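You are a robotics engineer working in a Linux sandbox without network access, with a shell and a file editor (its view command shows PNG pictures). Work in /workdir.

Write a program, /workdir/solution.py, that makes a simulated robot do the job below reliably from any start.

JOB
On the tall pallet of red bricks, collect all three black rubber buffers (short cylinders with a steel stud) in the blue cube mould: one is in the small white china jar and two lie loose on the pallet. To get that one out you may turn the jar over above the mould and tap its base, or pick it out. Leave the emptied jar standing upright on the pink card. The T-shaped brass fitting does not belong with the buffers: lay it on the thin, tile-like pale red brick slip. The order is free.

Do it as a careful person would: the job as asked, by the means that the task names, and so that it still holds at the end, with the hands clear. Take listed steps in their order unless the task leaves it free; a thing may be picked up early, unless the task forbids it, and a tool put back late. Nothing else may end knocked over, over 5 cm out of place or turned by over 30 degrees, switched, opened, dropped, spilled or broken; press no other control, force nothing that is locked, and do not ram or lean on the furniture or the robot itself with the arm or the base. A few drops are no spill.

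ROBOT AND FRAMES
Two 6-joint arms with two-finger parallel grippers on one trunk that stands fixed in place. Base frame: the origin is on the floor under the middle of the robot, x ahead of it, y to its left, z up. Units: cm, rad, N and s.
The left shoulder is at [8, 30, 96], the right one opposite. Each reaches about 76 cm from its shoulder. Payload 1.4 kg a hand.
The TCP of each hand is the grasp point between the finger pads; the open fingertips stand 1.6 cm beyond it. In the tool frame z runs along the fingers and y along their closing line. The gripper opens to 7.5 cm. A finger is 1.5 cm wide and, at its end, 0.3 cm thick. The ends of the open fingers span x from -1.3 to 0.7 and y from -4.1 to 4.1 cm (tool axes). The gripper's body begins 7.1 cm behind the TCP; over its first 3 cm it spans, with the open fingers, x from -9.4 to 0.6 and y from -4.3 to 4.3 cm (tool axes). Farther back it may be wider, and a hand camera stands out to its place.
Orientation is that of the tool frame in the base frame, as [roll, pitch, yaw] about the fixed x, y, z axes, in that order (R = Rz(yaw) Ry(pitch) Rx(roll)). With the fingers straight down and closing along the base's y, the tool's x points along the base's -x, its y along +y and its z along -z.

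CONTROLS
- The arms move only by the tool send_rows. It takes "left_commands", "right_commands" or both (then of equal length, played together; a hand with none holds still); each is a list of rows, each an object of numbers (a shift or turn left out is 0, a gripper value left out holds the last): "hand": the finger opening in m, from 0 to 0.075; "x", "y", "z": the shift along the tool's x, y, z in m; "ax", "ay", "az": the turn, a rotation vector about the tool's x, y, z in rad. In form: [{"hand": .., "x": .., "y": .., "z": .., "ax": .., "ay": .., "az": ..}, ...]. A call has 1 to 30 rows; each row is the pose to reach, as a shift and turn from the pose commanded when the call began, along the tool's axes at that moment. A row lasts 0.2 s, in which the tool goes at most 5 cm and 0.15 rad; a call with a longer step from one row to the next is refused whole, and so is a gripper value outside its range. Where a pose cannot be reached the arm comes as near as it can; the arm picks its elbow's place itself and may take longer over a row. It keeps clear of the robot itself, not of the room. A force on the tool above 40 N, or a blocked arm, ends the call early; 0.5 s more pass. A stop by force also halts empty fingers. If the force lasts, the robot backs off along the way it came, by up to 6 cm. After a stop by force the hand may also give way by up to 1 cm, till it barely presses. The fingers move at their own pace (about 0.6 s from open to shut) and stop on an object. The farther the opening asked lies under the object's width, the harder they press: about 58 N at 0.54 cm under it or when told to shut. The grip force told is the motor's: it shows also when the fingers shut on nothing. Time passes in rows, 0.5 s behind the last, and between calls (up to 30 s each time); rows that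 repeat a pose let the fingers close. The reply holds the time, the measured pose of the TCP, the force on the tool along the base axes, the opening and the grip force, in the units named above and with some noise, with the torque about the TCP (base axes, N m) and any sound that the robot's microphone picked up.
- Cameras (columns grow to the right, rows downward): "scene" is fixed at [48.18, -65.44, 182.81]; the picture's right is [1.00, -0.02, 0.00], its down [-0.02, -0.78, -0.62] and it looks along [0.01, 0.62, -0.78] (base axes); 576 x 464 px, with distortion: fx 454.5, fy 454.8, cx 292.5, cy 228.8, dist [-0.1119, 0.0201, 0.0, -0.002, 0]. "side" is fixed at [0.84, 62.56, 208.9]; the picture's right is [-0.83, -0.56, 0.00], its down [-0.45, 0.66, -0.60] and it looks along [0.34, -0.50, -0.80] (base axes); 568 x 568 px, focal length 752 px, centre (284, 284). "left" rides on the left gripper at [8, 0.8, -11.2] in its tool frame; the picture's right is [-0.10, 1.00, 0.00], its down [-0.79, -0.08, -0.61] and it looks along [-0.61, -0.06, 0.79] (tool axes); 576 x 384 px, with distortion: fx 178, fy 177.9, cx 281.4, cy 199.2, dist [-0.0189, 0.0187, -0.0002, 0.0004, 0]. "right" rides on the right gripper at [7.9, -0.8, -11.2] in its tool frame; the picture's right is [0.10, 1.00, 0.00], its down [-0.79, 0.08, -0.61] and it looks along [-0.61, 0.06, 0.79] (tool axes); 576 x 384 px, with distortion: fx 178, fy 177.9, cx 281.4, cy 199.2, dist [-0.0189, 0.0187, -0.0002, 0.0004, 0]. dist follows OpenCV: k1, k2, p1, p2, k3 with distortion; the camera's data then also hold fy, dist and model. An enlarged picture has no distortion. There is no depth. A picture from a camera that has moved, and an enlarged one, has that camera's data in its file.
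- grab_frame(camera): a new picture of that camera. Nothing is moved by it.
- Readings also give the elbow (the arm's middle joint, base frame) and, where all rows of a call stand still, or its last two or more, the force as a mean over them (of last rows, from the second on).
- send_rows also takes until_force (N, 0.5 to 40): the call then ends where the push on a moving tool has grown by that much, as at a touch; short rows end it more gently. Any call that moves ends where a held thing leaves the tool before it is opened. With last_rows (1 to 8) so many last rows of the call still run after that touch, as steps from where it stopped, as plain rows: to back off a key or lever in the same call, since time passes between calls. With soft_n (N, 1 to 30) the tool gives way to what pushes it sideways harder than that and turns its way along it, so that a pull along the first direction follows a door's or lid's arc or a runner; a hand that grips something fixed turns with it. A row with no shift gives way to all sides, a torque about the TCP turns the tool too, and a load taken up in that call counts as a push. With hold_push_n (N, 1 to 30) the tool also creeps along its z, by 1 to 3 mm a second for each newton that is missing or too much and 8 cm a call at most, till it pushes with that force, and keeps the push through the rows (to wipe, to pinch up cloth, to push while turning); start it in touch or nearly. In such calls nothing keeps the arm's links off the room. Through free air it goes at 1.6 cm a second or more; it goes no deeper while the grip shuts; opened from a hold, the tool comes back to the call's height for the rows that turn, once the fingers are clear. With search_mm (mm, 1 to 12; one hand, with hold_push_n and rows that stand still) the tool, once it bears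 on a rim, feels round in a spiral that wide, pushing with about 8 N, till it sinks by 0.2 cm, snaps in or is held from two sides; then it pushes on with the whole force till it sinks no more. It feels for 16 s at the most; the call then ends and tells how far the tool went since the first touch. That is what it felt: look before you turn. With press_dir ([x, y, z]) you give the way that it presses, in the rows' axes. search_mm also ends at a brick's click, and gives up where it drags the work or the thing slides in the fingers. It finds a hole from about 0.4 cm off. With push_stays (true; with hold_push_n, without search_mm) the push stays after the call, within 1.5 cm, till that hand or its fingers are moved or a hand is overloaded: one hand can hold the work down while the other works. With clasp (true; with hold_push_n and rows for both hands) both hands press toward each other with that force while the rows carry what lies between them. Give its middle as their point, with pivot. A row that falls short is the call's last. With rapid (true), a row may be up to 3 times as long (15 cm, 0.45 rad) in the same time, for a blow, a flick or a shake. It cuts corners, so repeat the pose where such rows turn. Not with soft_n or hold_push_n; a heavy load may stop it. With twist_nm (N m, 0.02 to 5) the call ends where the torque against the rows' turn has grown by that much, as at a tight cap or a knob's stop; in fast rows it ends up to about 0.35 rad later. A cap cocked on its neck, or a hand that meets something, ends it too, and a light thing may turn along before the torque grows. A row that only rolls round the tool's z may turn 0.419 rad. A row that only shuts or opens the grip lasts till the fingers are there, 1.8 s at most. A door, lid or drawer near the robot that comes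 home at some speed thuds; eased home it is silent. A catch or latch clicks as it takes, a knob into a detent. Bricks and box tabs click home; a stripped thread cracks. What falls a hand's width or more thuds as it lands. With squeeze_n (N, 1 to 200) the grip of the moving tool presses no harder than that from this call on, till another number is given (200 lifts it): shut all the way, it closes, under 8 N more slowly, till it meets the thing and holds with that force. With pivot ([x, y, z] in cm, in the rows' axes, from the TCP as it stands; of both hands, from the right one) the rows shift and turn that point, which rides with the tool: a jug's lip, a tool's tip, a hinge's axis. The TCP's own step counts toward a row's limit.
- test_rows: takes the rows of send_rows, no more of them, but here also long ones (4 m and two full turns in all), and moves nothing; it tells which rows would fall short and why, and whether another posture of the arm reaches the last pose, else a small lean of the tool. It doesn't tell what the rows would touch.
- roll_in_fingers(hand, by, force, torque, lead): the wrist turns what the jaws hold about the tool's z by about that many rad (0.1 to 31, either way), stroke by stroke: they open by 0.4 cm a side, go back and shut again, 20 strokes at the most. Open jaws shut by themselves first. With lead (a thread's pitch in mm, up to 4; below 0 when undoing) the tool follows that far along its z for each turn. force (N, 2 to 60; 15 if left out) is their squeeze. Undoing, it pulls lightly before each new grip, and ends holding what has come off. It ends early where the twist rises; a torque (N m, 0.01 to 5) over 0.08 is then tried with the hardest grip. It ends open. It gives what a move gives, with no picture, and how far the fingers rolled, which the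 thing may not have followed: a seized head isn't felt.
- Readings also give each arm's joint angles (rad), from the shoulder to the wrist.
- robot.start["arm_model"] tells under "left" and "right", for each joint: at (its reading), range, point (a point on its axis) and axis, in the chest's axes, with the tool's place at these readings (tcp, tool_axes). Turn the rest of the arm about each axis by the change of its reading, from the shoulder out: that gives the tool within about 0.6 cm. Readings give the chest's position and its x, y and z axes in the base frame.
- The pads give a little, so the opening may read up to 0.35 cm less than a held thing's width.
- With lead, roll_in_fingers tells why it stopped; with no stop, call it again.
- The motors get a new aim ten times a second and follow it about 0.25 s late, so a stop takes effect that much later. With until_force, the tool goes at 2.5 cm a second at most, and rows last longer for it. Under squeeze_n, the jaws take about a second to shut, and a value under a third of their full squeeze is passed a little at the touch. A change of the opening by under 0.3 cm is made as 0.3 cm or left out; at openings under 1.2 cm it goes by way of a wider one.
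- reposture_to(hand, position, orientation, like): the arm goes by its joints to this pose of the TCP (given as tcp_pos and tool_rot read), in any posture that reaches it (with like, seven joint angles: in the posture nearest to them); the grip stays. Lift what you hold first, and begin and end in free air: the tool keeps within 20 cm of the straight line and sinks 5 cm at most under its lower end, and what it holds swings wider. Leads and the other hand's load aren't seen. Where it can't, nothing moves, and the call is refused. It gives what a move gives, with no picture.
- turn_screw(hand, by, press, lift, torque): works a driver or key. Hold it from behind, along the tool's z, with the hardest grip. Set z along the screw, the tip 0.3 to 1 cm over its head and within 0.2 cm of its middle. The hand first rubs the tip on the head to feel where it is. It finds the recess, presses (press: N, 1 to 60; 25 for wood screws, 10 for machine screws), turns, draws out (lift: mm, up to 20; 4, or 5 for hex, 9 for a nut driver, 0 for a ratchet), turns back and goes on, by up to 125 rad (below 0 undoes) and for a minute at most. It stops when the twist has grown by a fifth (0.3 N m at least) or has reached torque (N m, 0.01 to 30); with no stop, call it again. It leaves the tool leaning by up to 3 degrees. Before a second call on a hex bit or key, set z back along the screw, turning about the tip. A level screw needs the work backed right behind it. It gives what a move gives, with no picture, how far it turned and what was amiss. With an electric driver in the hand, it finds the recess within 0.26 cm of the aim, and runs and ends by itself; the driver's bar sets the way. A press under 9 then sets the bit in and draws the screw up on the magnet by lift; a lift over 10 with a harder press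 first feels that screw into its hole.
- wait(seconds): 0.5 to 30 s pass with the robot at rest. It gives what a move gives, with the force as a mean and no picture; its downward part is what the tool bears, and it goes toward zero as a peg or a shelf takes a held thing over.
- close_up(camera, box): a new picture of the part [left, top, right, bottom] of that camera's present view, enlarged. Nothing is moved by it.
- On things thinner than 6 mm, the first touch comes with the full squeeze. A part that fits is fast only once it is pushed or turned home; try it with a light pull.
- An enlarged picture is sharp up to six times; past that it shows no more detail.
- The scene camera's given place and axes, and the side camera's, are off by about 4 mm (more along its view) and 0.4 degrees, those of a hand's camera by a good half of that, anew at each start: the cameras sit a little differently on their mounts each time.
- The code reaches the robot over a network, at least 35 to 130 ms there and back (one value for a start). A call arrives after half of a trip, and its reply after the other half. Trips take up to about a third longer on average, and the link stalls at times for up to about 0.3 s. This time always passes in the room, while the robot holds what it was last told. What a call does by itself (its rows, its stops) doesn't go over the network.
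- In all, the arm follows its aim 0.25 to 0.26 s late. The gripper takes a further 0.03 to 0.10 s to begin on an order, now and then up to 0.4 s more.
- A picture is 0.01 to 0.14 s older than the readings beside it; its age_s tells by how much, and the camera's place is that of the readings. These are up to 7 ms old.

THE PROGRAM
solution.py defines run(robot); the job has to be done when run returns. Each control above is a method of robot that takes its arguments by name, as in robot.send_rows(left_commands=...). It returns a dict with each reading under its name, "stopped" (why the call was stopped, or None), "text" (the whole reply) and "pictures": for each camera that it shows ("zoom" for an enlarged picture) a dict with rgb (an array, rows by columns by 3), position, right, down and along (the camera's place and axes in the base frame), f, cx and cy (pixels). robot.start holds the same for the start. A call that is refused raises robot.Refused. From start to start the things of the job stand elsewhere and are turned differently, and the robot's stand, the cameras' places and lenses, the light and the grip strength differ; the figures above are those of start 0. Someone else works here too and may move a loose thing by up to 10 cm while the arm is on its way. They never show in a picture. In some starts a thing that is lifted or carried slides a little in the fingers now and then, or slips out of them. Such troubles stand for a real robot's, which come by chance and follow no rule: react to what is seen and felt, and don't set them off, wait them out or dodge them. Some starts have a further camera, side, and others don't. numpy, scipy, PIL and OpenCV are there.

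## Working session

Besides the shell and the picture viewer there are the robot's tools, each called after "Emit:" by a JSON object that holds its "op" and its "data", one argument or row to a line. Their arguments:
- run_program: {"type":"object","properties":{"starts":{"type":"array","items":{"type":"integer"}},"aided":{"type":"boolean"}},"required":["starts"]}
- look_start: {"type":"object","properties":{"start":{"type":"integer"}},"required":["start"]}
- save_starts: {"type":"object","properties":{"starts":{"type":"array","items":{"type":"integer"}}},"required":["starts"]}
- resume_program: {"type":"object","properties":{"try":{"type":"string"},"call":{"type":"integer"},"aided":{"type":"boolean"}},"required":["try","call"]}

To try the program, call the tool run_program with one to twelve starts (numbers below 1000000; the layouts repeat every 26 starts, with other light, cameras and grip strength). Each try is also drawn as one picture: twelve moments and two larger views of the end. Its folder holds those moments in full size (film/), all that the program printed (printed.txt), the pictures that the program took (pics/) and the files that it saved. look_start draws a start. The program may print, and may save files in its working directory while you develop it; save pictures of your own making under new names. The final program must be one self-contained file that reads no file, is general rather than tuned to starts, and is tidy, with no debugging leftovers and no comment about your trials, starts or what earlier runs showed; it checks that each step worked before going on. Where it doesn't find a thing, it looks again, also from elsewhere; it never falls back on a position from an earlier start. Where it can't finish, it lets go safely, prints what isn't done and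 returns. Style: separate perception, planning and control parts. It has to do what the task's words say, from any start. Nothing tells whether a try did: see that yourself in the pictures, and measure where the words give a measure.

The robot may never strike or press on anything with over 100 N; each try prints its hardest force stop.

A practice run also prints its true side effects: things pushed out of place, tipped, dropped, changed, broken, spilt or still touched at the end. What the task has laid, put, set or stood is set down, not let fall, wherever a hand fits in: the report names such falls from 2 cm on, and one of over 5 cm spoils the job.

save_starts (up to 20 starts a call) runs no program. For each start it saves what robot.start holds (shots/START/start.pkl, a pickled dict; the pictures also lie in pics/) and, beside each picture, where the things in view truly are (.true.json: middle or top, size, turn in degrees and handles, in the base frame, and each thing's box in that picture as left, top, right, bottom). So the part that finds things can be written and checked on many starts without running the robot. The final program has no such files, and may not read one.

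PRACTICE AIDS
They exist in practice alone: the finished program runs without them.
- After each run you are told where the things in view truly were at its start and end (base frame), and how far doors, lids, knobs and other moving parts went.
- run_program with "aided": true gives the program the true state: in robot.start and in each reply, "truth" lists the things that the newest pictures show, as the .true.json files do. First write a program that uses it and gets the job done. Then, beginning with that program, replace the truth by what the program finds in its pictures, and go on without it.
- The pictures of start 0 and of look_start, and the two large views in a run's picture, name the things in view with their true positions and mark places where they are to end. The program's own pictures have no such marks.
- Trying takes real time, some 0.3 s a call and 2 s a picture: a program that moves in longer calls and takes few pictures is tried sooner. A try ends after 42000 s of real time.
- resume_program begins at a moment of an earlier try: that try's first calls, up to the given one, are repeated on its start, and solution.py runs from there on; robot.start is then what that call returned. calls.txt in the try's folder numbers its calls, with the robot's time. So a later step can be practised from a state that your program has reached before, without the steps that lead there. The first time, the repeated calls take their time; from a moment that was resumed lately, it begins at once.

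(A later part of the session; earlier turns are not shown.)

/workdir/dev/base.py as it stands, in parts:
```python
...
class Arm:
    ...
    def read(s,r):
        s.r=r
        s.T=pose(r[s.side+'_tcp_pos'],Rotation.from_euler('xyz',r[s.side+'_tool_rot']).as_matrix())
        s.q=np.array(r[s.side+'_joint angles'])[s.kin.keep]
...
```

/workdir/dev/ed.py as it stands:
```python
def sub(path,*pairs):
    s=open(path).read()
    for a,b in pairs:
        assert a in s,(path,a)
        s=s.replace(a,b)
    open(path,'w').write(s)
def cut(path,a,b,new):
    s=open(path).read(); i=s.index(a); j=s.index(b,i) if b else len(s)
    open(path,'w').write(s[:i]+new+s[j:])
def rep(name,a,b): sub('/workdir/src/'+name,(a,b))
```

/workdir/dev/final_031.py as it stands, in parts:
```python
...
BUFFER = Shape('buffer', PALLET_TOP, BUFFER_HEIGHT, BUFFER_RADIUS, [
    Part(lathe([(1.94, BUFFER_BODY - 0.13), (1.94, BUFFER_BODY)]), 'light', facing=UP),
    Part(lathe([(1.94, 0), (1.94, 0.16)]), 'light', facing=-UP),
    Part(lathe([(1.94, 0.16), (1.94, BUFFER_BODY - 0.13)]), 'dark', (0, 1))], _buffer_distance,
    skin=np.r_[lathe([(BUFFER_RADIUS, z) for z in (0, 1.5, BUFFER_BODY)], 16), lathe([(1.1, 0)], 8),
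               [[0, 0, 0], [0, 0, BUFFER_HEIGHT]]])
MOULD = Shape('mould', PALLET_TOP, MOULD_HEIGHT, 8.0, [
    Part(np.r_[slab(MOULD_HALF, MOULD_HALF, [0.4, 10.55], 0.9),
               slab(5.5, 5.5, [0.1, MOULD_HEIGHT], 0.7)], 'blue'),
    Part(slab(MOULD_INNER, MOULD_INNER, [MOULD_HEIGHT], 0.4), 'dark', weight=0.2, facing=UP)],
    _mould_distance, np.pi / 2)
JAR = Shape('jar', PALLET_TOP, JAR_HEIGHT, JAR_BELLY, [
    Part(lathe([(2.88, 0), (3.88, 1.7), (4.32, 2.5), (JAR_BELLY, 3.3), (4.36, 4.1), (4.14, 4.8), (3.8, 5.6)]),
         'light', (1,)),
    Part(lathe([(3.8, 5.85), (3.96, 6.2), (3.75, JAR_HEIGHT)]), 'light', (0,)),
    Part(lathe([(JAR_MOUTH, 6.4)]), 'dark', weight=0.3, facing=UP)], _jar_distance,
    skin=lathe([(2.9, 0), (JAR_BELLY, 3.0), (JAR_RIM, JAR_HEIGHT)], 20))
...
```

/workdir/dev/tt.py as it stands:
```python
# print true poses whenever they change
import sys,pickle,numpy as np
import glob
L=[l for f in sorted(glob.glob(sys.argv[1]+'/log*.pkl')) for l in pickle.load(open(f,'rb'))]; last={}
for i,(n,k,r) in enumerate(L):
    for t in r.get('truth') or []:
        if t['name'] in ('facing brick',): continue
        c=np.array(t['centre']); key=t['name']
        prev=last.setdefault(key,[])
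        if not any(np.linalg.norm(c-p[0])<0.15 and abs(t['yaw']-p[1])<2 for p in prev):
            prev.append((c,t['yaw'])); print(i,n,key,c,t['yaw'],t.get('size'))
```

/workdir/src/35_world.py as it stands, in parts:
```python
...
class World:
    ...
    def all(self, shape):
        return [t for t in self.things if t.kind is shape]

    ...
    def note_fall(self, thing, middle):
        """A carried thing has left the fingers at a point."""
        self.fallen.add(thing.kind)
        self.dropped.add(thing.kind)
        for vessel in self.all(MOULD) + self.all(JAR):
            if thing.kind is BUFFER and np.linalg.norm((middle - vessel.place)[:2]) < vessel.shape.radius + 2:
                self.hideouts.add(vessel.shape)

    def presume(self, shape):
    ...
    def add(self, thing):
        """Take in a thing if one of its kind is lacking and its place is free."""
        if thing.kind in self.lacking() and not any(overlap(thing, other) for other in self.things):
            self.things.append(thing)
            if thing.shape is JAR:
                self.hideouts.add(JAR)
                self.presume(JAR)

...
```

```bash
cd /workdir && python dev/tt.py runs/033_start163 | head -60; echo ------; python dev/tt.py runs/033_start164 | head -60; cat dev/sab3.py
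```

```text
0 start rubber buffer [52.8 -9.5 97.7] 90.0 [3.9, 3.9, 4.8]
0 start empty cube mould [52.4  5.5 99.9] 90.0 [11.6, 11.6, 10.8]
0 start rubber buffer [52.  27.5 96.9] 90.0 [3.9, 3.9, 4.8]
0 start rubber buffer [60.1 25.  96.9] 90.0 [3.9, 3.9, 4.8]
0 start sugar bowl [52.8 -9.5 97.7] 90.0 [8.9, 8.9, 6.5]
0 start index card [ 52.7 -22.5  94.6] 90.0 [12.7, 7.6, 0.2]
0 start brass tee [52.3 18.5 95.5] 90.0 [4.7, 3.4, 2.1]
0 start brick slip [ 72.8  -1.1 106.6] 151.0 [20.0, 11.2, 1.8]
32 send_rows rubber buffer [ 52.4  -9.7 105.7] 88.0 [3.9, 3.9, 4.8]
33 send_rows rubber buffer [ 53.2  -2.8 109.9] 85.0 [3.9, 3.9, 4.8]
34 send_rows rubber buffer [58.2 -6.2 96.9] -93.0 [3.9, 3.9, 4.8]
34 send_rows empty cube mould [52.5  6.  99.9] 92.0 [11.6, 11.6, 10.8]
61 send_rows sugar bowl [52.3 -9.9 98.2] 82.0 [8.9, 8.9, 6.5]
62 send_rows sugar bowl [ 52.3 -10.   99.7] 82.0 [8.9, 8.9, 6.5]
63 send_rows sugar bowl [ 52.7 -10.  101.6] 81.0 [8.9, 8.9, 6.5]
64 send_rows sugar bowl [ 52.2 -22.9 101.9] 71.0 [8.9, 8.9, 6.5]
67 send_rows sugar bowl [ 52.  -23.1 101.4] 71.0 [8.9, 8.9, 6.5]
71 send_rows sugar bowl [ 52.1 -22.2 101.3] 55.0 [8.9, 8.9, 6.5]
75 send_rows sugar bowl [ 52.3 -22.6  99.9] 55.0 [8.9, 8.9, 6.5]
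79 send_rows sugar bowl [ 52.5 -22.5  98. ] 54.0 [8.9, 8.9, 6.5]
99 send_rows rubber buffer [ 52.   27.6 105.2] 89.0 [3.9, 3.9, 4.8]
100 send_rows rubber buffer [ 50.1   7.6 111. ] 24.0 [3.9, 3.9, 4.8]
104 send_rows rubber buffer [ 53.9   4.5 101. ] 19.0 [3.9, 3.9, 4.8]
108 send_rows rubber buffer [54.5  3.6 98.8] 19.0 [3.9, 3.9, 4.8]
109 send_rows rubber buffer [55.   3.5 97.7] 18.0 [3.9, 3.9, 4.8]
138 send_rows rubber buffer [ 60.1  25.  103.7] 90.0 [3.9, 3.9, 4.8]
139 send_rows rubber buffer [ 60.4  24.9 105.6] 90.0 [3.9, 3.9, 4.8]
140 send_rows rubber buffer [ 49.3   6.2 113. ] 80.0 [3.9, 3.9, 4.8]
143 send_rows rubber buffer [ 53.7   6.3 103.6] 79.0 [3.9, 3.9, 4.8]
147 send_rows rubber buffer [ 55.1   6.5 101. ] 80.0 [3.9, 3.9, 4.8]
148 send_rows rubber buffer [ 54.8   7.  100.5] 80.0 [3.9, 3.9, 4.8]
149 send_rows rubber buffer [55.4  8.7 97.8] 83.0 [3.9, 3.9, 4.8]
165 send_rows brass tee [ 52.8  18.4 103.3] 89.0 [4.7, 3.4, 2.1]
166 send_rows brass tee [ 65.3   2.  112.8] 165.0 [4.7, 3.4, 2.1]
168 close_up brass tee [ 65.3   1.9 112.6] 165.0 [4.7, 3.4, 2.1]
170 send_rows brass tee [ 61.4   3.6 114.2] 165.0 [4.7, 3.4, 2.1]
174 send_rows brass tee [ 66.9   2.6 113.2] 166.0 [4.7, 3.4, 2.1]
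178 send_rows brass tee [ 62.8   4.3 113.9] 166.0 [4.7, 3.4, 2.1]
182 send_rows brass tee [ 65.2   4.6 113.6] 163.0 [4.7, 3.4, 2.1]
186 send_rows brass tee [ 61.1   5.9 114.3] 163.0 [4.7, 3.4, 2.1]
190 send_rows brass tee [ 66.    3.2 110.8] 158.0 [4.7, 3.4, 2.1]
194 send_rows brass tee [ 67.5   2.8 109.2] 159.0 [4.7, 3.4, 2.1]
196 send_rows brass tee [ 67.7   2.7 109.2] 159.0 [4.7, 3.4, 2.1]
197 send_rows brass tee [ 67.9   2.6 108.5] 159.0 [4.7, 3.4, 2.1]
198 send_rows empty cube mould [52.4  6.4 99.9] 93.0 [11.6, 11.6, 10.8]
198 send_rows rubber buffer [54.9  4.  97.7] 19.0 [3.9, 3.9, 4.8]
198 send_rows rubber buffer [55.2  9.1 97.8] 84.0 [3.9, 3.9, 4.8]
219 send_rows rubber buffer [58.2 -6.2 96.9] -91.0 [3.9, 3.9, 4.8]
220 send_rows rubber buffer [ 57.7  -6.5 105.7] -91.0 [3.9, 3.9, 4.8]
221 send_rows rubber buffer [35.6 -7.2 46.1] -157.0 [3.9, 3.9, 4.8]
222 send_rows rubber buffer [  7.3 -94.6   3.9] 107.0 [3.9, 3.9, 4.8]
223 wait rubber buffer [ -12.2 -192.2    2. ] 79.0 [3.9, 3.9, 4.8]
224 send_rows rubber buffer [ -24.7 -256.1    2. ] 79.0 [3.9, 3.9, 4.8]
225 send_rows rubber buffer [ -30.7 -286.9    2. ] -101.0 [3.9, 3.9, 4.8]
------
0 start rubber buffer [ 49.3 -11.4  97.7] 94.0 [3.9, 3.9, 4.8]
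0 start empty cube mould [46.9  5.7 99.9] 9.0 [11.6, 11.6, 10.8]
0 start rubber buffer [44.7 26.7 96.9] 91.0 [3.9, 3.9, 4.8]
0 start rubber buffer [52.2 25.9 96.9] -72.0 [3.9, 3.9, 4.8]
0 start sugar bowl [ 49.3 -11.4  97.7] 94.0 [8.9, 8.9, 6.5]
0 start index card [ 48.7 -25.   94.6] -66.0 [12.7, 7.6, 0.2]
0 start brass tee [45.5 17.7 95.5] 101.0 [4.7, 3.4, 2.1]
0 start brick slip [ 68.6  -1.5 106.6] 156.0 [20.0, 11.2, 1.8]
32 send_rows rubber buffer [ 49.2 -11.4 104.9] 96.0 [3.9, 3.9, 4.8]
33 send_rows rubber buffer [ 49.6 -11.2  97.7] 96.0 [3.9, 3.9, 4.8]
64 send_rows rubber buffer [ 49.3 -11.2 106.6] 97.0 [3.9, 3.9, 4.8]
65 send_rows rubber buffer [ 43.6   3.1 111.6] 102.0 [3.9, 3.9, 4.8]
69 send_rows rubber buffer [ 48.4   6.7 101.1] 106.0 [3.9, 3.9, 4.8]
73 send_rows rubber buffer [48.5  7.9 98.6] 105.0 [3.9, 3.9, 4.8]
74 send_rows rubber buffer [48.8  8.3 97.7] 105.0 [3.9, 3.9, 4.8]
92 send_rows sugar bowl [ 48.8 -11.8  98.2] 89.0 [8.9, 8.9, 6.5]
93 send_rows sugar bowl [ 48.6 -12.  100.3] 89.0 [8.9, 8.9, 6.5]
94 send_rows sugar bowl [ 48.9 -10.6  97.7] 90.0 [8.9, 8.9, 6.5]
119 send_rows sugar bowl [ 48.5 -11.1  98.2] 85.0 [8.9, 8.9, 6.5]
120 send_rows sugar bowl [ 48.2 -11.4 100.9] 85.0 [8.9, 8.9, 6.5]
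121 send_rows sugar bowl [ 47.9 -25.6 101. ] 65.0 [8.9, 8.9, 6.5]
125 send_rows sugar bowl [ 48.3 -25.3 100.2] 60.0 [8.9, 8.9, 6.5]
129 send_rows sugar bowl [ 48.7 -25.1  98. ] 59.0 [8.9, 8.9, 6.5]
149 send_rows rubber buffer [ 44.5  26.6 105.8] 92.0 [3.9, 3.9, 4.8]
150 send_rows rubber buffer [50.9 30.3 96.4] -97.0 [3.9, 3.9, 4.8]
150 send_rows rubber buffer [52.5 25.9 96.9] -72.0 [3.9, 3.9, 4.8]
151 send_rows rubber buffer [132.8  70.2   4.9] -85.0 [3.9, 3.9, 4.8]
152 wait rubber buffer [264.9 102.3   2. ] -179.0 [3.9, 3.9, 4.8]
153 send_rows rubber buffer [355.9 103.9   2. ] 1.0 [3.9, 3.9, 4.8]
154 send_rows rubber buffer [415.9 105.    2. ] -179.0 [3.9, 3.9, 4.8]
155 grab_frame rubber buffer [417.6 105.    2. ] 1.0 [3.9, 3.9, 4.8]
157 send_rows rubber buffer [430.8 105.3   2. ] 1.0 [3.9, 3.9, 4.8]
221 send_rows rubber buffer [ 52.2  25.8 105.9] -72.0 [3.9, 3.9, 4.8]
222 send_rows rubber buffer [ 46.1   6.4 110.5] -134.0 [3.9, 3.9, 4.8]
226 send_rows rubber buffer [ 49.1   4.2 101.3] -136.0 [3.9, 3.9, 4.8]
230 send_rows rubber buffer [49.8  3.4 98.6] -136.0 [3.9, 3.9, 4.8]
231 send_rows rubber buffer [50.   3.2 97.7] -139.0 [3.9, 3.9, 4.8]
249 send_rows brass tee [ 45.3  17.8 104.2] 101.0 [4.7, 3.4, 2.1]
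250 send_rows brass tee [ 65.3  -1.1 113.4] -168.0 [4.7, 3.4, 2.1]
254 send_rows brass tee [ 65.6  -0.9 111. ] -168.0 [4.7, 3.4, 2.1]
258 send_rows brass tee [ 66.7  -1.5 110. ] -167.0 [4.7, 3.4, 2.1]
259 send_rows brass tee [ 66.9  -1.6 109.5] -168.0 [4.7, 3.4, 2.1]
260 send_rows brass tee [ 67.2  -2.1 108.5] -169.0 [4.7, 3.4, 2.1]

# ---- development only: let go of the load at random rows of a carry ----
_DROPS = {}; _CARRY = [None, 0, 0]
_send3 = Arm.send
def _send_dropping(self, aims, opening=None, **o):
    if not _DROPS:
        rng = np.random.default_rng(int(self.robot.start['pictures']['scene']['rgb'].sum()))
        _DROPS[1] = int(rng.integers(3, 16))
        _DROPS[int(rng.integers(3, 7))] = int(rng.integers(3, 30))
        say('DROPS', _DROPS)
    if self.load and opening is None:
        if self.load is not _CARRY[0]: _CARRY[:] = self.load, _CARRY[1] + 1, 0
        k = _DROPS.get(_CARRY[1], 1e9) - _CARRY[2]
        _CARRY[2] += len(aims)
        if 0 < k <= len(aims):
            _send3(self, aims[:k]); _send3(self, [self.aim], self.load.grip.opening); _send3(self, [self.aim] * 2, 0.0)
            print('sabotage: dropped', self.load.thing.shape.name, 'at', (self.tool @ self.load.held)[:3, 3].round(1))
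            return False
    return _send3(self, aims, opening, **o)
Arm.send = _send_dropping
```

```bash
cd /workdir && python - <<'EOF'
exec(open('dev/ed.py').read())
rep('35_world.py', """        for vessel in self.all(MOULD) + self.all(JAR):
            if thing.kind is BUFFER and np.linalg.norm((middle - vessel.place)[:2]) < vessel.shape.radius + 2:
                self.hideouts.add(vessel.shape)
""", """        if thing.kind is BUFFER:
            self.hideouts = {vessel.shape for vessel in self.all(MOULD) + self.all(JAR)
                             if np.linalg.norm((middle - vessel.place)[:2]) < vessel.shape.radius + 2}
""")
EOF
./mkfinal.sh; python dev/unused.py; wc -l solution.py; grep -n "say(\|trace(\|sabot\|truth\|open(\|pickle" solution.py; diff dev/final_031.py solution.py; cp solution.py dev/final_034.py; rm -rf dev/src_034; cp -r src dev/src_034
```

```text
1927 solution.py
unused def __init__
unused def __init__
unused def __init__
unused def __init__
unused def __init__
unused def __init__
undefined []
1927 solution.py
155c155
< JAR_PLAY = 0.9              # how far off the jar's middle a buffer can stand in it
---
> JAR_PLAY, JAR_BERTH = 0.9, 5.5      # off the jar's middle: the most for a buffer in it, the least for one outside
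329a330,335
> def overlap(one, other):
>     """Whether two things are too near each other to stand side by side."""
>     least = JAR_BERTH if {one.kind, other.kind} == {JAR, BUFFER} else 0.7 * max(one.shape.radius, other.shape.radius)
>     return (one.shape in FLAT) == (other.shape in FLAT) and np.linalg.norm(one.place - other.place) < least
> 
> 
861,863c867,869
<         for vessel in self.all(MOULD) + self.all(JAR):
<             if thing.kind is BUFFER and np.linalg.norm((middle - vessel.place)[:2]) < vessel.shape.radius + 2:
<                 self.hideouts.add(vessel.shape)
---
>         if thing.kind is BUFFER:
>             self.hideouts = {vessel.shape for vessel in self.all(MOULD) + self.all(JAR)
>                              if np.linalg.norm((middle - vessel.place)[:2]) < vessel.shape.radius + 2}
874,876c880,884
<         vessel = self.vessel_of(thing)
<         if vessel and vessel.shape is JAR and np.linalg.norm((to[:3, 3] - vessel.place)[:2]) > JAR_PLAY:
<             return False
---
>         jar = self.one(JAR)
>         if jar and thing.kind is BUFFER:
>             off = np.linalg.norm((to[:3, 3] - jar.place)[:2])
>             if (off > JAR_PLAY) if holds(jar, thing) else (off < JAR_BERTH):
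>                 return False
956,958c964
<         twins = [t for t in self.things if (t.shape in FLAT) == (thing.shape in FLAT)
<                  and np.linalg.norm(t.place - thing.place) < 0.7 * max(t.shape.radius, thing.shape.radius)]
<         if thing.kind in self.lacking() and not twins:
---
>         if thing.kind in self.lacking() and not any(overlap(thing, other) for other in self.things):
1899a1906
>                     thing.sure = self.world.vessel_of(thing) is not None
```

Emit:
{"op": "run_program", "data": {
  "starts": [236,237,238,239,240,241,242,243,244,245,246,247]
}}

```text
start 236: the program ran to its end; ended at 360 s after 135 calls; force stops 0; side effects: none; picture: runs/034_start236/film.png
truly, at the start (base frame, cm): rubber buffer middle [51.1, -14.0, 97.7], turned 91.0 degrees; empty cube mould middle [50.3, 0.9, 99.9], turned 91.0 degrees; rubber buffer middle [49.4, 22.9, 96.9], turned 91.0 degrees; rubber buffer middle [57.6, 20.6, 96.9], turned 91.0 degrees; sugar bowl middle [51.1, -14.0, 97.7], turned 91.0 degrees; index card middle [51.3, -27.0, 94.6], turned 91.0 degrees; brass tee middle [49.9, 13.9, 95.5], turned 91.0 degrees; brick slip middle [70.9, -5.2, 106.6], turned 153.0 degrees; facing brick middle [70.6, -29.3, 100.0], turned -179.0 degrees; facing brick middle [70.4, -22.8, 100.1], turned -179.0 degrees; facing brick middle [71.0, -35.9, 100.1], turned -179.0 degrees; facing brick middle [70.8, -42.5, 100.1], turned -179.0 degrees; facing brick middle [70.6, -16.1, 100.1], turned -179.0 degrees
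truly, at the end (base frame, cm): rubber buffer middle [52.9, 3.4, 97.7], turned 82.0 degrees; empty cube mould middle [50.3, 1.0, 99.9], turned 91.0 degrees; rubber buffer middle [52.5, -1.7, 97.7], turned 84.0 degrees; rubber buffer middle [47.8, -0.5, 97.3], turned 81.0 degrees; sugar bowl middle [51.0, -27.1, 98.0], turned 97.0 degrees; index card middle [51.3, -27.0, 94.6], turned 91.0 degrees; brass tee middle [66.3, -3.4, 108.5], turned 77.0 degrees; brick slip middle [70.9, -5.2, 106.6], turned 153.0 degrees; facing brick middle [70.7, -22.2, 108.5], turned -177.0 degrees; facing brick middle [70.6, -29.3, 100.0], turned -179.0 degrees; facing brick middle [71.0, -35.9, 100.1], turned -179.0 degrees; facing brick middle [70.8, -42.5, 100.1], turned -179.0 degrees; facing brick middle [70.4, -22.8, 100.1], turned -179.0 degrees
Done.

start 237: the program ran to its end; ended at 435 s after 160 calls; force stops 0; side effects: none; picture: runs/034_start237/film.png
truly, at the start (base frame, cm): rubber buffer middle [51.0, -16.0, 97.7], turned 89.0 degrees; empty cube mould middle [50.8, -1.0, 99.9], turned 89.0 degrees; rubber buffer middle [50.6, 21.0, 96.9], turned 89.0 degrees; rubber buffer middle [58.7, 18.4, 96.9], turned 89.0 degrees; sugar bowl middle [51.0, -16.0, 97.7], turned 89.0 degrees; index card middle [50.8, -29.0, 94.6], turned 89.0 degrees; brass tee middle [50.8, 12.0, 95.5], turned 89.0 degrees; brick slip middle [71.2, -7.8, 106.6], turned 151.0 degrees; facing brick middle [70.0, -31.9, 100.0], turned 179.0 degrees; facing brick middle [70.1, -25.4, 100.1], turned 179.0 degrees; facing brick middle [70.2, -38.5, 100.1], turned 179.0 degrees; facing brick middle [70.4, -18.7, 100.1], turned 179.0 degrees; facing brick middle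 [69.7, -45.1, 100.1], turned 179.0 degrees; facing brick middle [70.4, -24.8, 108.5], turned -179.0 degrees; facing brick middle [70.3, -12.1, 100.1], turned 179.0 degrees
truly, at the end (base frame, cm): rubber buffer middle [53.4, 1.0, 97.7], turned 106.0 degrees; empty cube mould middle [50.8, -1.0, 99.9], turned 89.0 degrees; rubber buffer middle [52.2, -3.5, 97.7], turned 82.0 degrees; rubber buffer middle [48.2, -0.4, 97.3], turned 73.0 degrees; sugar bowl middle [50.7, -29.0, 98.0], turned 57.0 degrees; index card middle [50.8, -29.0, 94.6], turned 89.0 degrees; brass tee middle [66.2, -5.5, 108.5], turned 74.0 degrees; brick slip middle [71.2, -7.8, 106.6], turned 151.0 degrees; facing brick middle [70.4, -24.8, 108.5], turned -179.0 degrees; facing brick middle [70.0, -31.9, 100.0], turned 179.0 degrees; facing brick middle [70.2, -38.5, 100.1], turned 179.0 degrees; facing brick middle [70.1, -25.4, 100.1], turned 179.0 degrees; facing brick middle [69.7, -45.1, 100.1], turned 179.0 degrees; facing brick middle [70.4, -18.7, 100.1], turned 179.0 degrees; facing brick middle [69.9, -51.8, 100.1], turned 179.0 degrees
pick: it slipped out of the fingers
transfer: the tee is not in its place
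Done.

start 238: the program ran to its end; ended at 357 s after 137 calls; force stops 0; side effects: none; picture: runs/034_start238/film.png
truly, at the start (base frame, cm): rubber buffer middle [52.0, -6.8, 97.7], turned 84.0 degrees; empty cube mould middle [51.1, 5.3, 99.9], turned -99.0 degrees; rubber buffer middle [54.2, 32.7, 96.9], turned -156.0 degrees; rubber buffer middle [62.2, 32.6, 96.9], turned 162.0 degrees; sugar bowl middle [52.0, -6.8, 97.7], turned 84.0 degrees; index card middle [49.4, -23.7, 94.6], turned -101.0 degrees; brass tee middle [50.9, 18.9, 95.5], turned 99.0 degrees; brick slip middle [72.8, -0.5, 106.6], turned 146.0 degrees; facing brick middle [68.1, -37.4, 100.1], turned 174.0 degrees; facing brick middle [69.1, -30.9, 100.1], turned 174.0 degrees; facing brick middle [69.5, -24.3, 100.0], turned 174.0 degrees; facing brick middle [67.6, -44.1, 100.1], turned 174.0 degrees; facing brick middle [70.1, -17.8, 100.1], turned 174.0 degrees; facing brick middle [66.8, -50.6, 100.1], turned 174.0 degrees
truly, at the end (base frame, cm): rubber buffer middle [54.2, 7.8, 97.7], turned 103.0 degrees; empty cube mould middle [51.1, 5.3, 99.9], turned -99.0 degrees; rubber buffer middle [53.5, 2.8, 97.7], turned 171.0 degrees; rubber buffer middle [49.8, 6.0, 97.7], turned 147.0 degrees; sugar bowl middle [49.5, -23.6, 98.0], turned 97.0 degrees; index card middle [49.4, -23.7, 94.6], turned -101.0 degrees; brass tee middle [67.9, 1.7, 108.7], turned 171.0 degrees; brick slip middle [72.8, -0.5, 106.6], turned 146.0 degrees; facing brick middle [68.1, -37.4, 100.1], turned 174.0 degrees; facing brick middle [67.6, -44.1, 100.1], turned 174.0 degrees; facing brick middle [69.1, -30.9, 100.1], turned 174.0 degrees; facing brick middle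 [66.8, -50.6, 100.1], turned 174.0 degrees; facing brick middle [69.5, -24.3, 100.0], turned 174.0 degrees; facing brick middle [70.5, -17.3, 108.5], turned 176.0 degrees
Done.

start 239: the program ran to its end; ended at 373 s after 140 calls; force stops 0; side effects: none; picture: runs/034_start239/film.png
truly, at the start (base frame, cm): rubber buffer middle [51.5, -5.4, 97.7], turned 94.0 degrees; empty cube mould middle [50.1, 9.6, 99.9], turned 94.0 degrees; rubber buffer middle [44.8, 26.2, 96.9], turned 179.0 degrees; rubber buffer middle [53.8, 26.7, 96.9], turned 177.0 degrees; sugar bowl middle [51.5, -5.4, 97.7], turned 94.0 degrees; index card middle [51.3, -23.2, 94.6], turned -37.0 degrees; brass tee middle [49.9, 20.1, 95.5], turned -113.0 degrees; brick slip middle [70.9, 4.4, 106.6], turned 155.0 degrees; facing brick middle [69.5, 19.9, 100.0], turned -176.0 degrees; facing brick middle [72.4, -26.3, 100.1], turned -177.0 degrees; facing brick middle [72.5, -32.8, 100.1], turned -177.0 degrees; facing brick middle [71.7, -19.7, 100.0], turned -176.0 degrees; facing brick middle [69.6, 13.2, 100.0], turned -176.0 degrees
truly, at the end (base frame, cm): rubber buffer middle [53.0, 7.2, 97.7], turned 126.0 degrees; empty cube mould middle [50.1, 9.6, 99.9], turned 94.0 degrees; rubber buffer middle [47.8, 6.9, 97.7], turned 170.0 degrees; rubber buffer middle [51.5, 11.4, 97.7], turned -157.0 degrees; sugar bowl middle [51.2, -23.3, 98.0], turned 63.0 degrees; index card middle [51.3, -23.2, 94.6], turned -37.0 degrees; brass tee middle [67.9, 5.7, 108.5], turned -99.0 degrees; brick slip middle [70.9, 4.4, 106.6], turned 155.0 degrees; facing brick middle [69.5, 19.9, 100.0], turned -176.0 degrees; facing brick middle [72.5, -32.8, 100.1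], turned -177.0 degrees
Done.

start 240: the program ran to its end; ended at 359 s after 135 calls; force stops 0; side effects: none; picture: runs/034_start240/film.png
truly, at the start (base frame, cm): rubber buffer middle [54.2, -9.6, 97.7], turned 93.0 degrees; empty cube mould middle [52.8, 5.3, 99.9], turned 93.0 degrees; rubber buffer middle [50.0, 25.8, 96.9], turned -66.0 degrees; rubber buffer middle [58.6, 31.1, 96.9], turned 104.0 degrees; sugar bowl middle [54.2, -9.6, 97.7], turned 93.0 degrees; index card middle [54.4, -28.2, 94.6], turned 61.0 degrees; brass tee middle [54.9, 18.2, 95.5], turned -124.0 degrees; brick slip middle [73.7, 0.1, 106.6], turned 155.0 degrees
truly, at the end (base frame, cm): rubber buffer middle [55.1, 8.1, 97.7], turned 74.0 degrees; empty cube mould middle [52.8, 5.3, 99.9], turned 93.0 degrees; rubber buffer middle [55.4, 2.5, 97.7], turned -70.0 degrees; rubber buffer middle [51.3, 5.1, 97.3], turned 58.0 degrees; sugar bowl middle [54.4, -28.2, 98.0], turned 54.0 degrees; index card middle [54.4, -28.2, 94.6], turned 61.0 degrees; brass tee middle [69.7, 1.7, 108.5], turned -97.0 degrees; brick slip middle [73.7, 0.1, 106.6], turned 155.0 degrees
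Done.

start 241: the program ran to its end; ended at 434 s after 169 calls; force stops 0; side effects: none; picture: runs/034_start241/film.png
truly, at the start (base frame, cm): rubber buffer middle [52.8, -9.5, 97.7], turned 90.0 degrees; empty cube mould middle [52.4, 5.5, 99.9], turned 90.0 degrees; rubber buffer middle [52.0, 27.5, 96.9], turned 90.0 degrees; rubber buffer middle [60.1, 25.0, 96.9], turned 90.0 degrees; sugar bowl middle [52.8, -9.5, 97.7], turned 90.0 degrees; index card middle [52.7, -22.5, 94.6], turned 90.0 degrees; brass tee middle [52.3, 18.5, 95.5], turned 90.0 degrees; brick slip middle [72.8, -1.1, 106.6], turned 151.0 degrees; facing brick middle [71.9, -25.2, 100.0], turned 180.0 degrees; facing brick middle [72.2, -31.8, 100.1], turned 179.0 degrees; facing brick middle [71.8, -38.4, 100.1], turned 180.0 degrees; facing brick middle [71.9, -18.6, 100.1], turned 179.0 degrees
truly, at the end (base frame, cm): rubber buffer middle [54.5, 8.1, 97.7], turned 82.0 degrees; empty cube mould middle [52.4, 5.5, 99.9], turned 90.0 degrees; rubber buffer middle [55.1, 2.7, 97.7], turned 82.0 degrees; rubber buffer middle [50.5, 4.7, 97.7], turned 93.0 degrees; sugar bowl middle [52.7, -22.5, 98.0], turned 53.0 degrees; index card middle [52.7, -22.5, 94.6], turned 90.0 degrees; brass tee middle [67.7, 1.3, 108.5], turned 77.0 degrees; brick slip middle [72.8, -1.1, 106.6], turned 151.0 degrees; facing brick middle [72.2, -31.8, 100.1], turned 179.0 degrees; facing brick middle [71.8, -38.4, 100.1], turned 180.0 degrees; facing brick middle [72.2, -18.1, 108.5], turned -179.0 degrees; facing brick middle [71.9, -25.2, 100.0], turned 180.0 degrees
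pick: it slipped out of the fingers
transfer: the jar is not in its place
Done.

start 242: the program ran to its end; ended at 367 s after 140 calls; force stops 0; side effects: brass tee on the floor; brass tee was dropped, not set down; picture: runs/034_start242/film.png
truly, at the start (base frame, cm): rubber buffer middle [49.3, -11.4, 97.7], turned 94.0 degrees; empty cube mould middle [46.9, 5.7, 99.9], turned 9.0 degrees; rubber buffer middle [44.7, 26.7, 96.9], turned 91.0 degrees; rubber buffer middle [52.2, 25.9, 96.9], turned -72.0 degrees; sugar bowl middle [49.3, -11.4, 97.7], turned 94.0 degrees; index card middle [48.7, -25.0, 94.6], turned -66.0 degrees; brass tee middle [45.5, 17.7, 95.5], turned 101.0 degrees; brick slip middle [68.6, -1.5, 106.6], turned 156.0 degrees; facing brick middle [67.1, 14.0, 100.0], turned -176.0 degrees; facing brick middle [69.6, -25.5, 100.0], turned -176.0 degrees; facing brick middle [70.5, -32.1, 100.1], turned -176.0 degrees; facing brick middle [69.1, -19.0, 100.1], turned -176.0 degrees; facing brick middle [67.2, 7.3, 100.0], turned -176.0 degrees; facing brick middle [70.6, -38.7, 100.1], turned -176.0 degrees; facing brick middle [68.9, -12.4, 100.1], turned -176.0 degrees
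truly, at the end (base frame, cm): rubber buffer middle [49.1, 8.7, 97.7], turned 91.0 degrees; empty cube mould middle [46.9, 5.7, 99.9], turned 9.0 degrees; rubber buffer middle [49.9, 3.2, 97.7], turned 92.0 degrees; rubber buffer middle [45.7, 4.9, 97.7], turned -68.0 degrees; sugar bowl middle [48.8, -24.9, 98.0], turned 69.0 degrees; index card middle [48.7, -25.0, 94.6], turned -66.0 degrees; brass tee middle [-11.1, 49.4, 1.0], turned 72.0 degrees; brick slip middle [68.6, -1.5, 106.6], turned 156.0 degrees; facing brick middle [70.5, -32.1, 100.1], turned -176.0 degrees; facing brick middle [70.6, -38.7, 100.1], turned -176.0 degrees; facing brick middle [69.4, -18.5, 108.5], turned -174.0 degrees; facing brick middle [69.6, -25.5, 100.0], turned -176.0 degrees; facing brick middle [71.3, -45.3, 100.1], turned -176.0 degrees; facing brick middle [69.1, -19.0, 100.1], turned -176.0 degrees; facing brick middle [67.1, 14.0, 100.0], turned -176.0 degrees
pick: it slipped out of the fingers
transfer: the tee is not in its place
Not done: tee not found

start 243: the program ran to its end; ended at 368 s after 152 calls; force stops 0; side effects: none; picture: runs/034_start243/film.png
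truly, at the start (base frame, cm): rubber buffer middle [52.2, -13.7, 97.7], turned 93.0 degrees; empty cube mould middle [50.9, 1.3, 99.9], turned 93.0 degrees; rubber buffer middle [50.3, 25.4, 96.9], turned 5.0 degrees; rubber buffer middle [68.3, 19.1, 96.9], turned 29.0 degrees; sugar bowl middle [52.2, -13.7, 97.7], turned 93.0 degrees; index card middle [50.4, -31.0, 94.6], turned 88.0 degrees; brass tee middle [53.4, 13.2, 95.5], turned -147.0 degrees; brick slip middle [71.7, -4.2, 106.6], turned 155.0 degrees; facing brick middle [72.2, -28.3, 100.0], turned -177.0 degrees; facing brick middle [71.8, -21.8, 100.1], turned -177.0 degrees; facing brick middle [72.8, -34.9, 100.1], turned -177.0 degrees
truly, at the end (base frame, cm): rubber buffer middle [53.6, 4.2, 97.7], turned 101.0 degrees; empty cube mould middle [50.9, 1.3, 99.9], turned 93.0 degrees; rubber buffer middle [53.2, -1.2, 97.7], turned -15.0 degrees; rubber buffer middle [52.2, 1.3, 100.7], turned 40.0 degrees; sugar bowl middle [50.2, -30.9, 98.0], turned 64.0 degrees; index card middle [50.4, -31.0, 94.6], turned 88.0 degrees; brass tee middle [68.1, -2.4, 108.5], turned -99.0 degrees; brick slip middle [71.7, -4.2, 106.6], turned 155.0 degrees; facing brick middle [72.1, -21.2, 108.5], turned -175.0 degrees; facing brick middle [72.2, -28.3, 100.0], turned -177.0 degrees; facing brick middle [72.8, -34.9, 100.1], turned -177.0 degrees
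Done.

start 244: the program ran to its end; ended at 362 s after 144 calls; force stops 0; side effects: none; picture: runs/034_start244/film.png
truly, at the start (base frame, cm): rubber buffer middle [50.9, -6.9, 97.7], turned 89.0 degrees; empty cube mould middle [49.7, 10.1, 99.9], turned -106.0 degrees; rubber buffer middle [50.9, 29.2, 96.9], turned -25.0 degrees; rubber buffer middle [57.6, 30.5, 96.9], turned 153.0 degrees; sugar bowl middle [50.9, -6.9, 97.7], turned 89.0 degrees; index card middle [49.9, -26.0, 94.6], turned 127.0 degrees; brass tee middle [50.1, 21.9, 95.5], turned -124.0 degrees; brick slip middle [71.1, 1.3, 106.6], turned 151.0 degrees; facing brick middle [69.8, -35.9, 100.1], turned 179.0 degrees; facing brick middle [70.2, -29.4, 100.1], turned 179.0 degrees; facing brick middle [70.0, -22.7, 100.0], turned 179.0 degrees; facing brick middle [69.9, -42.6, 100.1], turned 179.0 degrees; facing brick middle [70.0, -16.2, 100.1], turned 179.0 degrees; facing brick middle [70.9, 16.9, 100.0], turned 179.0 degrees
truly, at the end (base frame, cm): rubber buffer middle [52.7, 10.8, 97.7], turned 108.0 degrees; empty cube mould middle [49.7, 10.1, 99.9], turned -106.0 degrees; rubber buffer middle [49.1, 7.7, 97.7], turned -54.0 degrees; rubber buffer middle [50.0, 10.8, 100.7], turned 143.0 degrees; sugar bowl middle [50.0, -26.1, 98.0], turned 55.0 degrees; index card middle [49.9, -26.0, 94.6], turned 127.0 degrees; brass tee middle [66.8, 3.1, 108.5], turned -107.0 degrees; brick slip middle [71.1, 1.3, 106.6], turned 151.0 degrees; facing brick middle [69.8, -35.9, 100.1], turned 179.0 degrees; facing brick middle [70.2, -29.4, 100.1], turned 179.0 degrees; facing brick middle [69.9, -42.6, 100.1], turned 179.0 degrees; facing brick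 middle [70.0, -22.7, 100.0], turned 179.0 degrees; facing brick middle [69.7, -49.2, 100.1], turned 179.0 degrees; facing brick middle [70.3, -15.7, 108.5], turned -179.0 degrees
Done.

start 245: the program ran to its end; ended at 373 s after 135 calls; force stops 0; side effects: none; picture: runs/034_start245/film.png
truly, at the start (base frame, cm): rubber buffer middle [50.3, -12.9, 97.7], turned 95.0 degrees; empty cube mould middle [47.6, -0.1, 99.9], turned 9.0 degrees; rubber buffer middle [45.3, 25.7, 96.9], turned 173.0 degrees; rubber buffer middle [53.4, 25.1, 96.9], turned -130.0 degrees; sugar bowl middle [50.3, -12.9, 97.7], turned 95.0 degrees; index card middle [51.1, -28.7, 94.6], turned -70.0 degrees; brass tee middle [44.6, 15.5, 95.5], turned 113.0 degrees; brick slip middle [69.5, -2.6, 106.6], turned 157.0 degrees; facing brick middle [67.6, 12.8, 100.0], turned -175.0 degrees; facing brick middle [70.9, -26.6, 100.0], turned -175.0 degrees; facing brick middle [70.3, -20.2, 100.1], turned -175.0 degrees; facing brick middle [71.9, -33.2, 100.1], turned -175.0 degrees; facing brick middle [67.9, 6.2, 100.0], turned -175.0 degrees; facing brick middle [72.1, -39.8, 100.1], turned -175.0 degrees; facing brick middle [69.9, -13.5, 100.1], turned -175.0 degrees
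truly, at the end (base frame, cm): rubber buffer middle [49.4, 1.5, 97.7], turned 80.0 degrees; empty cube mould middle [47.6, -0.1, 99.9], turned 9.0 degrees; rubber buffer middle [50.9, -2.8, 99.2], turned 147.0 degrees; rubber buffer middle [45.6, -2.8, 97.7], turned -115.0 degrees; sugar bowl middle [51.2, -28.7, 98.0], turned 92.0 degrees; index card middle [51.1, -28.7, 94.6], turned -70.0 degrees; brass tee middle [66.4, -2.4, 108.5], turned 117.0 degrees; brick slip middle [69.5, -2.6, 106.6], turned 157.0 degrees; facing brick middle [70.5, -19.6, 108.5], turned -173.0 degrees; facing brick middle [70.9, -26.6, 100.0], turned -175.0 degrees; facing brick middle [71.9, -33.2, 100.1], turned -175.0 degrees; facing brick middle [70.3, -20.2, 100.1], turned -175.0 degrees; facing brick middle [72.1, -39.8, 100.1], turned -175.0 degrees; facing brick middle [67.6, 12.8, 100.0], turned -175.0 degrees
Done.

start 246: the program ran to its end; ended at 365 s after 147 calls; force stops 0; side effects: none; picture: runs/034_start246/film.png
truly, at the start (base frame, cm): rubber buffer middle [51.9, -9.8, 97.7], turned 84.0 degrees; empty cube mould middle [52.9, 5.1, 99.9], turned 84.0 degrees; rubber buffer middle [54.7, 27.1, 96.9], turned 84.0 degrees; rubber buffer middle [62.6, 23.7, 96.9], turned 84.0 degrees; sugar bowl middle [51.9, -9.8, 97.7], turned 84.0 degrees; index card middle [50.5, -22.8, 94.6], turned 84.0 degrees; brass tee middle [54.2, 18.1, 95.5], turned 84.0 degrees; brick slip middle [72.7, -3.5, 106.6], turned 146.0 degrees; facing brick middle [69.0, -34.0, 100.1], turned 174.0 degrees; facing brick middle [68.0, -40.4, 100.1], turned 174.0 degrees; facing brick middle [69.4, -27.3, 100.0], turned 174.0 degrees; facing brick middle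 [70.0, -20.8, 100.1], turned 174.0 degrees; facing brick middle [67.6, -47.1, 100.1], turned 174.0 degrees; facing brick middle [66.8, -53.6, 100.1], turned 174.0 degrees; facing brick middle [71.0, -14.2, 100.1], turned 174.0 degrees
truly, at the end (base frame, cm): rubber buffer middle [56.2, 7.6, 97.7], turned 68.0 degrees; empty cube mould middle [53.0, 5.2, 99.9], turned 84.0 degrees; rubber buffer middle [55.4, 2.0, 97.7], turned 70.0 degrees; rubber buffer middle [52.1, 6.1, 97.3], turned 43.0 degrees; sugar bowl middle [50.5, -22.7, 98.0], turned 69.0 degrees; index card middle [50.5, -22.8, 94.6], turned 84.0 degrees; brass tee middle [68.2, -0.7, 108.5], turned 72.0 degrees; brick slip middle [72.7, -3.5, 106.6], turned 146.0 degrees; facing brick middle [68.0, -40.4, 100.1], turned 174.0 degrees; facing brick middle [69.0, -34.0, 100.1], turned 174.0 degrees; facing brick middle [67.6, -47.1, 100.1], turned 174.0 degrees; facing brick middle [69.4, -27.3, 100.0], turned 174.0 degrees; facing brick middle [70.4, -20.3, 108.5], turned 176.0 degrees; facing brick middle [66.8, -53.6, 100.1], turned 174.0 degrees; facing brick middle [70.0, -20.8, 100.1], turned 174.0 degrees
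Done.

start 247: the program ran to its end; ended at 358 s after 140 calls; force stops 0; side effects: none; picture: runs/034_start247/film.png
truly, at the start (base frame, cm): rubber buffer middle [52.5, -10.0, 97.7], turned 90.0 degrees; empty cube mould middle [52.1, 5.0, 99.9], turned 90.0 degrees; rubber buffer middle [51.8, 27.0, 96.9], turned 90.0 degrees; rubber buffer middle [59.9, 24.4, 96.9], turned 90.0 degrees; sugar bowl middle [52.5, -10.0, 97.7], turned 90.0 degrees; index card middle [52.4, -23.0, 94.6], turned 90.0 degrees; brass tee middle [52.1, 18.0, 95.5], turned 90.0 degrees; brick slip middle [72.6, -1.7, 106.6], turned 151.0 degrees; facing brick middle [71.6, -25.7, 100.0], turned 179.0 degrees; facing brick middle [71.9, -32.4, 100.1], turned 179.0 degrees; facing brick middle [71.5, -38.9, 100.1], turned 179.0 degrees; facing brick middle [71.6, -19.2, 100.1], turned 179.0 degrees
truly, at the end (base frame, cm): rubber buffer middle [55.1, 7.7, 97.7], turned 115.0 degrees; empty cube mould middle [52.1, 5.0, 99.9], turned 89.0 degrees; rubber buffer middle [54.7, 2.4, 97.7], turned 32.0 degrees; rubber buffer middle [49.5, 4.5, 97.3], turned 62.0 degrees; sugar bowl middle [52.3, -23.0, 98.0], turned 61.0 degrees; index card middle [52.4, -23.0, 94.6], turned 90.0 degrees; brass tee middle [67.8, 0.6, 108.5], turned 75.0 degrees; brick slip middle [72.6, -1.7, 106.6], turned 151.0 degrees; facing brick middle [71.5, -38.9, 100.1], turned 179.0 degrees; facing brick middle [71.9, -32.4, 100.1], turned 179.0 degrees; facing brick middle [71.9, -18.7, 108.5], turned -179.0 degrees; facing brick middle [71.6, -25.7, 100.0], turned 179.0 degrees
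Done.
```

View /workdir/runs/034_start242/film.png

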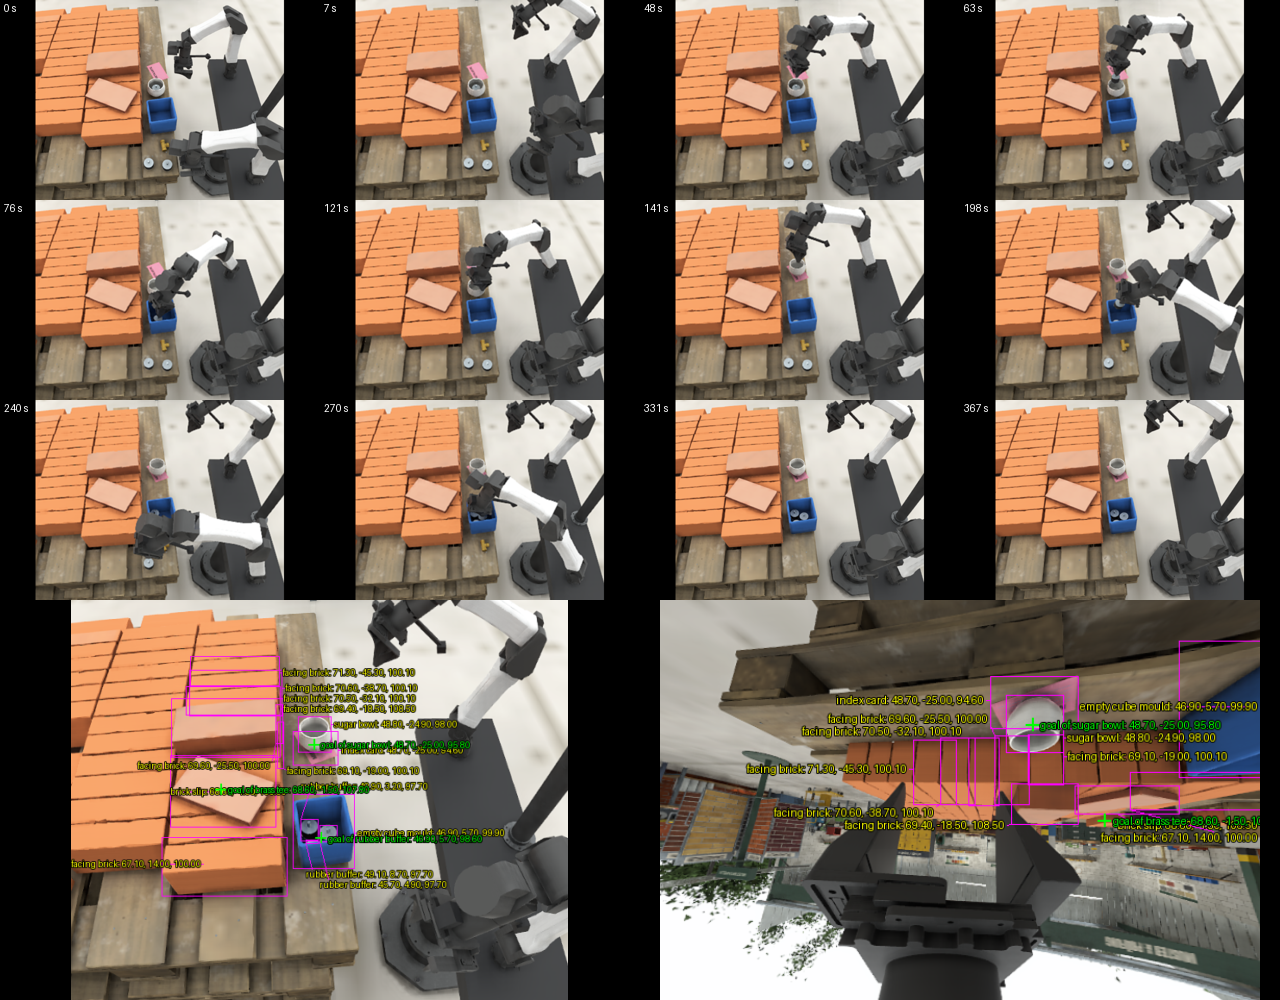

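```bash
cd /workdir; ls runs/034_start242 runs/034_start242/pics | head -120; sed -n 100,140p runs/034_start242/calls.txt | cut -c1-260
```

```text
runs/034_start242:
calls.txt
film
film.png
pics
printed.txt
solution.py

runs/034_start242/pics:
000_left.json
000_left.png
000_right.json
000_right.png
000_scene.json
000_scene.png
000_side.json
000_side.png
001_scene.json
001_scene.png
003_left.json
003_left.png
004_zoom.json
004_zoom.png
007_right.json
007_right.png
008_zoom.json
008_zoom.png
010_scene.json
010_scene.png
012_left.json
012_left.png
016_right.json
016_right.png
019_right.json
019_right.png
020_zoom.json
020_zoom.png
023_right.json
023_right.png
024_zoom.json
024_zoom.png
026_right.json
026_right.png
027_zoom.json
027_zoom.png
033_right.json
033_right.png
034_zoom.json
034_zoom.png
037_right.json
037_right.png
038_zoom.json
038_zoom.png
043_right.json
043_right.png
044_zoom.json
044_zoom.png
047_right.json
047_right.png
048_zoom.json
048_zoom.png
051_right.json
051_right.png
052_zoom.json
052_zoom.png
054_right.json
054_right.png
055_zoom.json
055_zoom.png
061_right.json
061_right.png
062_zoom.json
062_zoom.png
064_right.json
064_right.png
065_zoom.json
065_zoom.png
070_right.json
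070_right.png
071_zoom.json
071_zoom.png
075_left.json
075_left.png
076_zoom.json
076_zoom.png
079_left.json
079_left.png
080_zoom.json
080_zoom.png
082_left.json
082_left.png
083_zoom.json
083_zoom.png
088_left.json
088_left.png
089_zoom.json
089_zoom.png
091_left.json
091_left.png
092_zoom.json
092_zoom.png
097_left.json
097_left.png
098_zoom.json
098_zoom.png
101_left.json
101_left.png
102_zoom.json
102_zoom.png
104_left.json
104_left.png
105_zoom.json
105_zoom.png
107_left.json
107_left.png
108_zoom.json
108_zoom.png
113_left.json
113_left.png
115_left.json
100 267.9 s grab_frame
101 268.0 s close_up
102 269.6 s send_rows
103 271.2 s send_rows
104 275.0 s send_rows
105 275.0 s grab_frame
106 275.1 s close_up
107 309.1 s send_rows
108 309.1 s grab_frame
109 309.2 s close_up
110 316.6 s send_rows
111 316.7 s grab_frame
112 316.7 s close_up
113 318.4 s send_rows
114 318.5 s grab_frame
115 318.5 s close_up
116 320.0 s send_rows
117 323.3 s send_rows
118 324.9 s wait
119 326.4 s send_rows
120 330.6 s send_rows
121 330.7 s grab_frame
122 333.4 s send_rows
123 333.4 s grab_frame
124 337.5 s send_rows
125 339.7 s send_rows
126 339.8 s grab_frame
127 343.0 s send_rows
128 343.1 s grab_frame
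129 345.1 s send_rows
130 345.1 s grab_frame
131 348.5 s send_rows
132 349.9 s send_rows
133 349.9 s grab_frame
134 351.8 s send_rows
135 354.5 s send_rows
136 354.6 s grab_frame
137 360.0 s send_rows
138 363.0 s send_rows
139 363.0 s grab_frame
140 366.7 s send_rows
```

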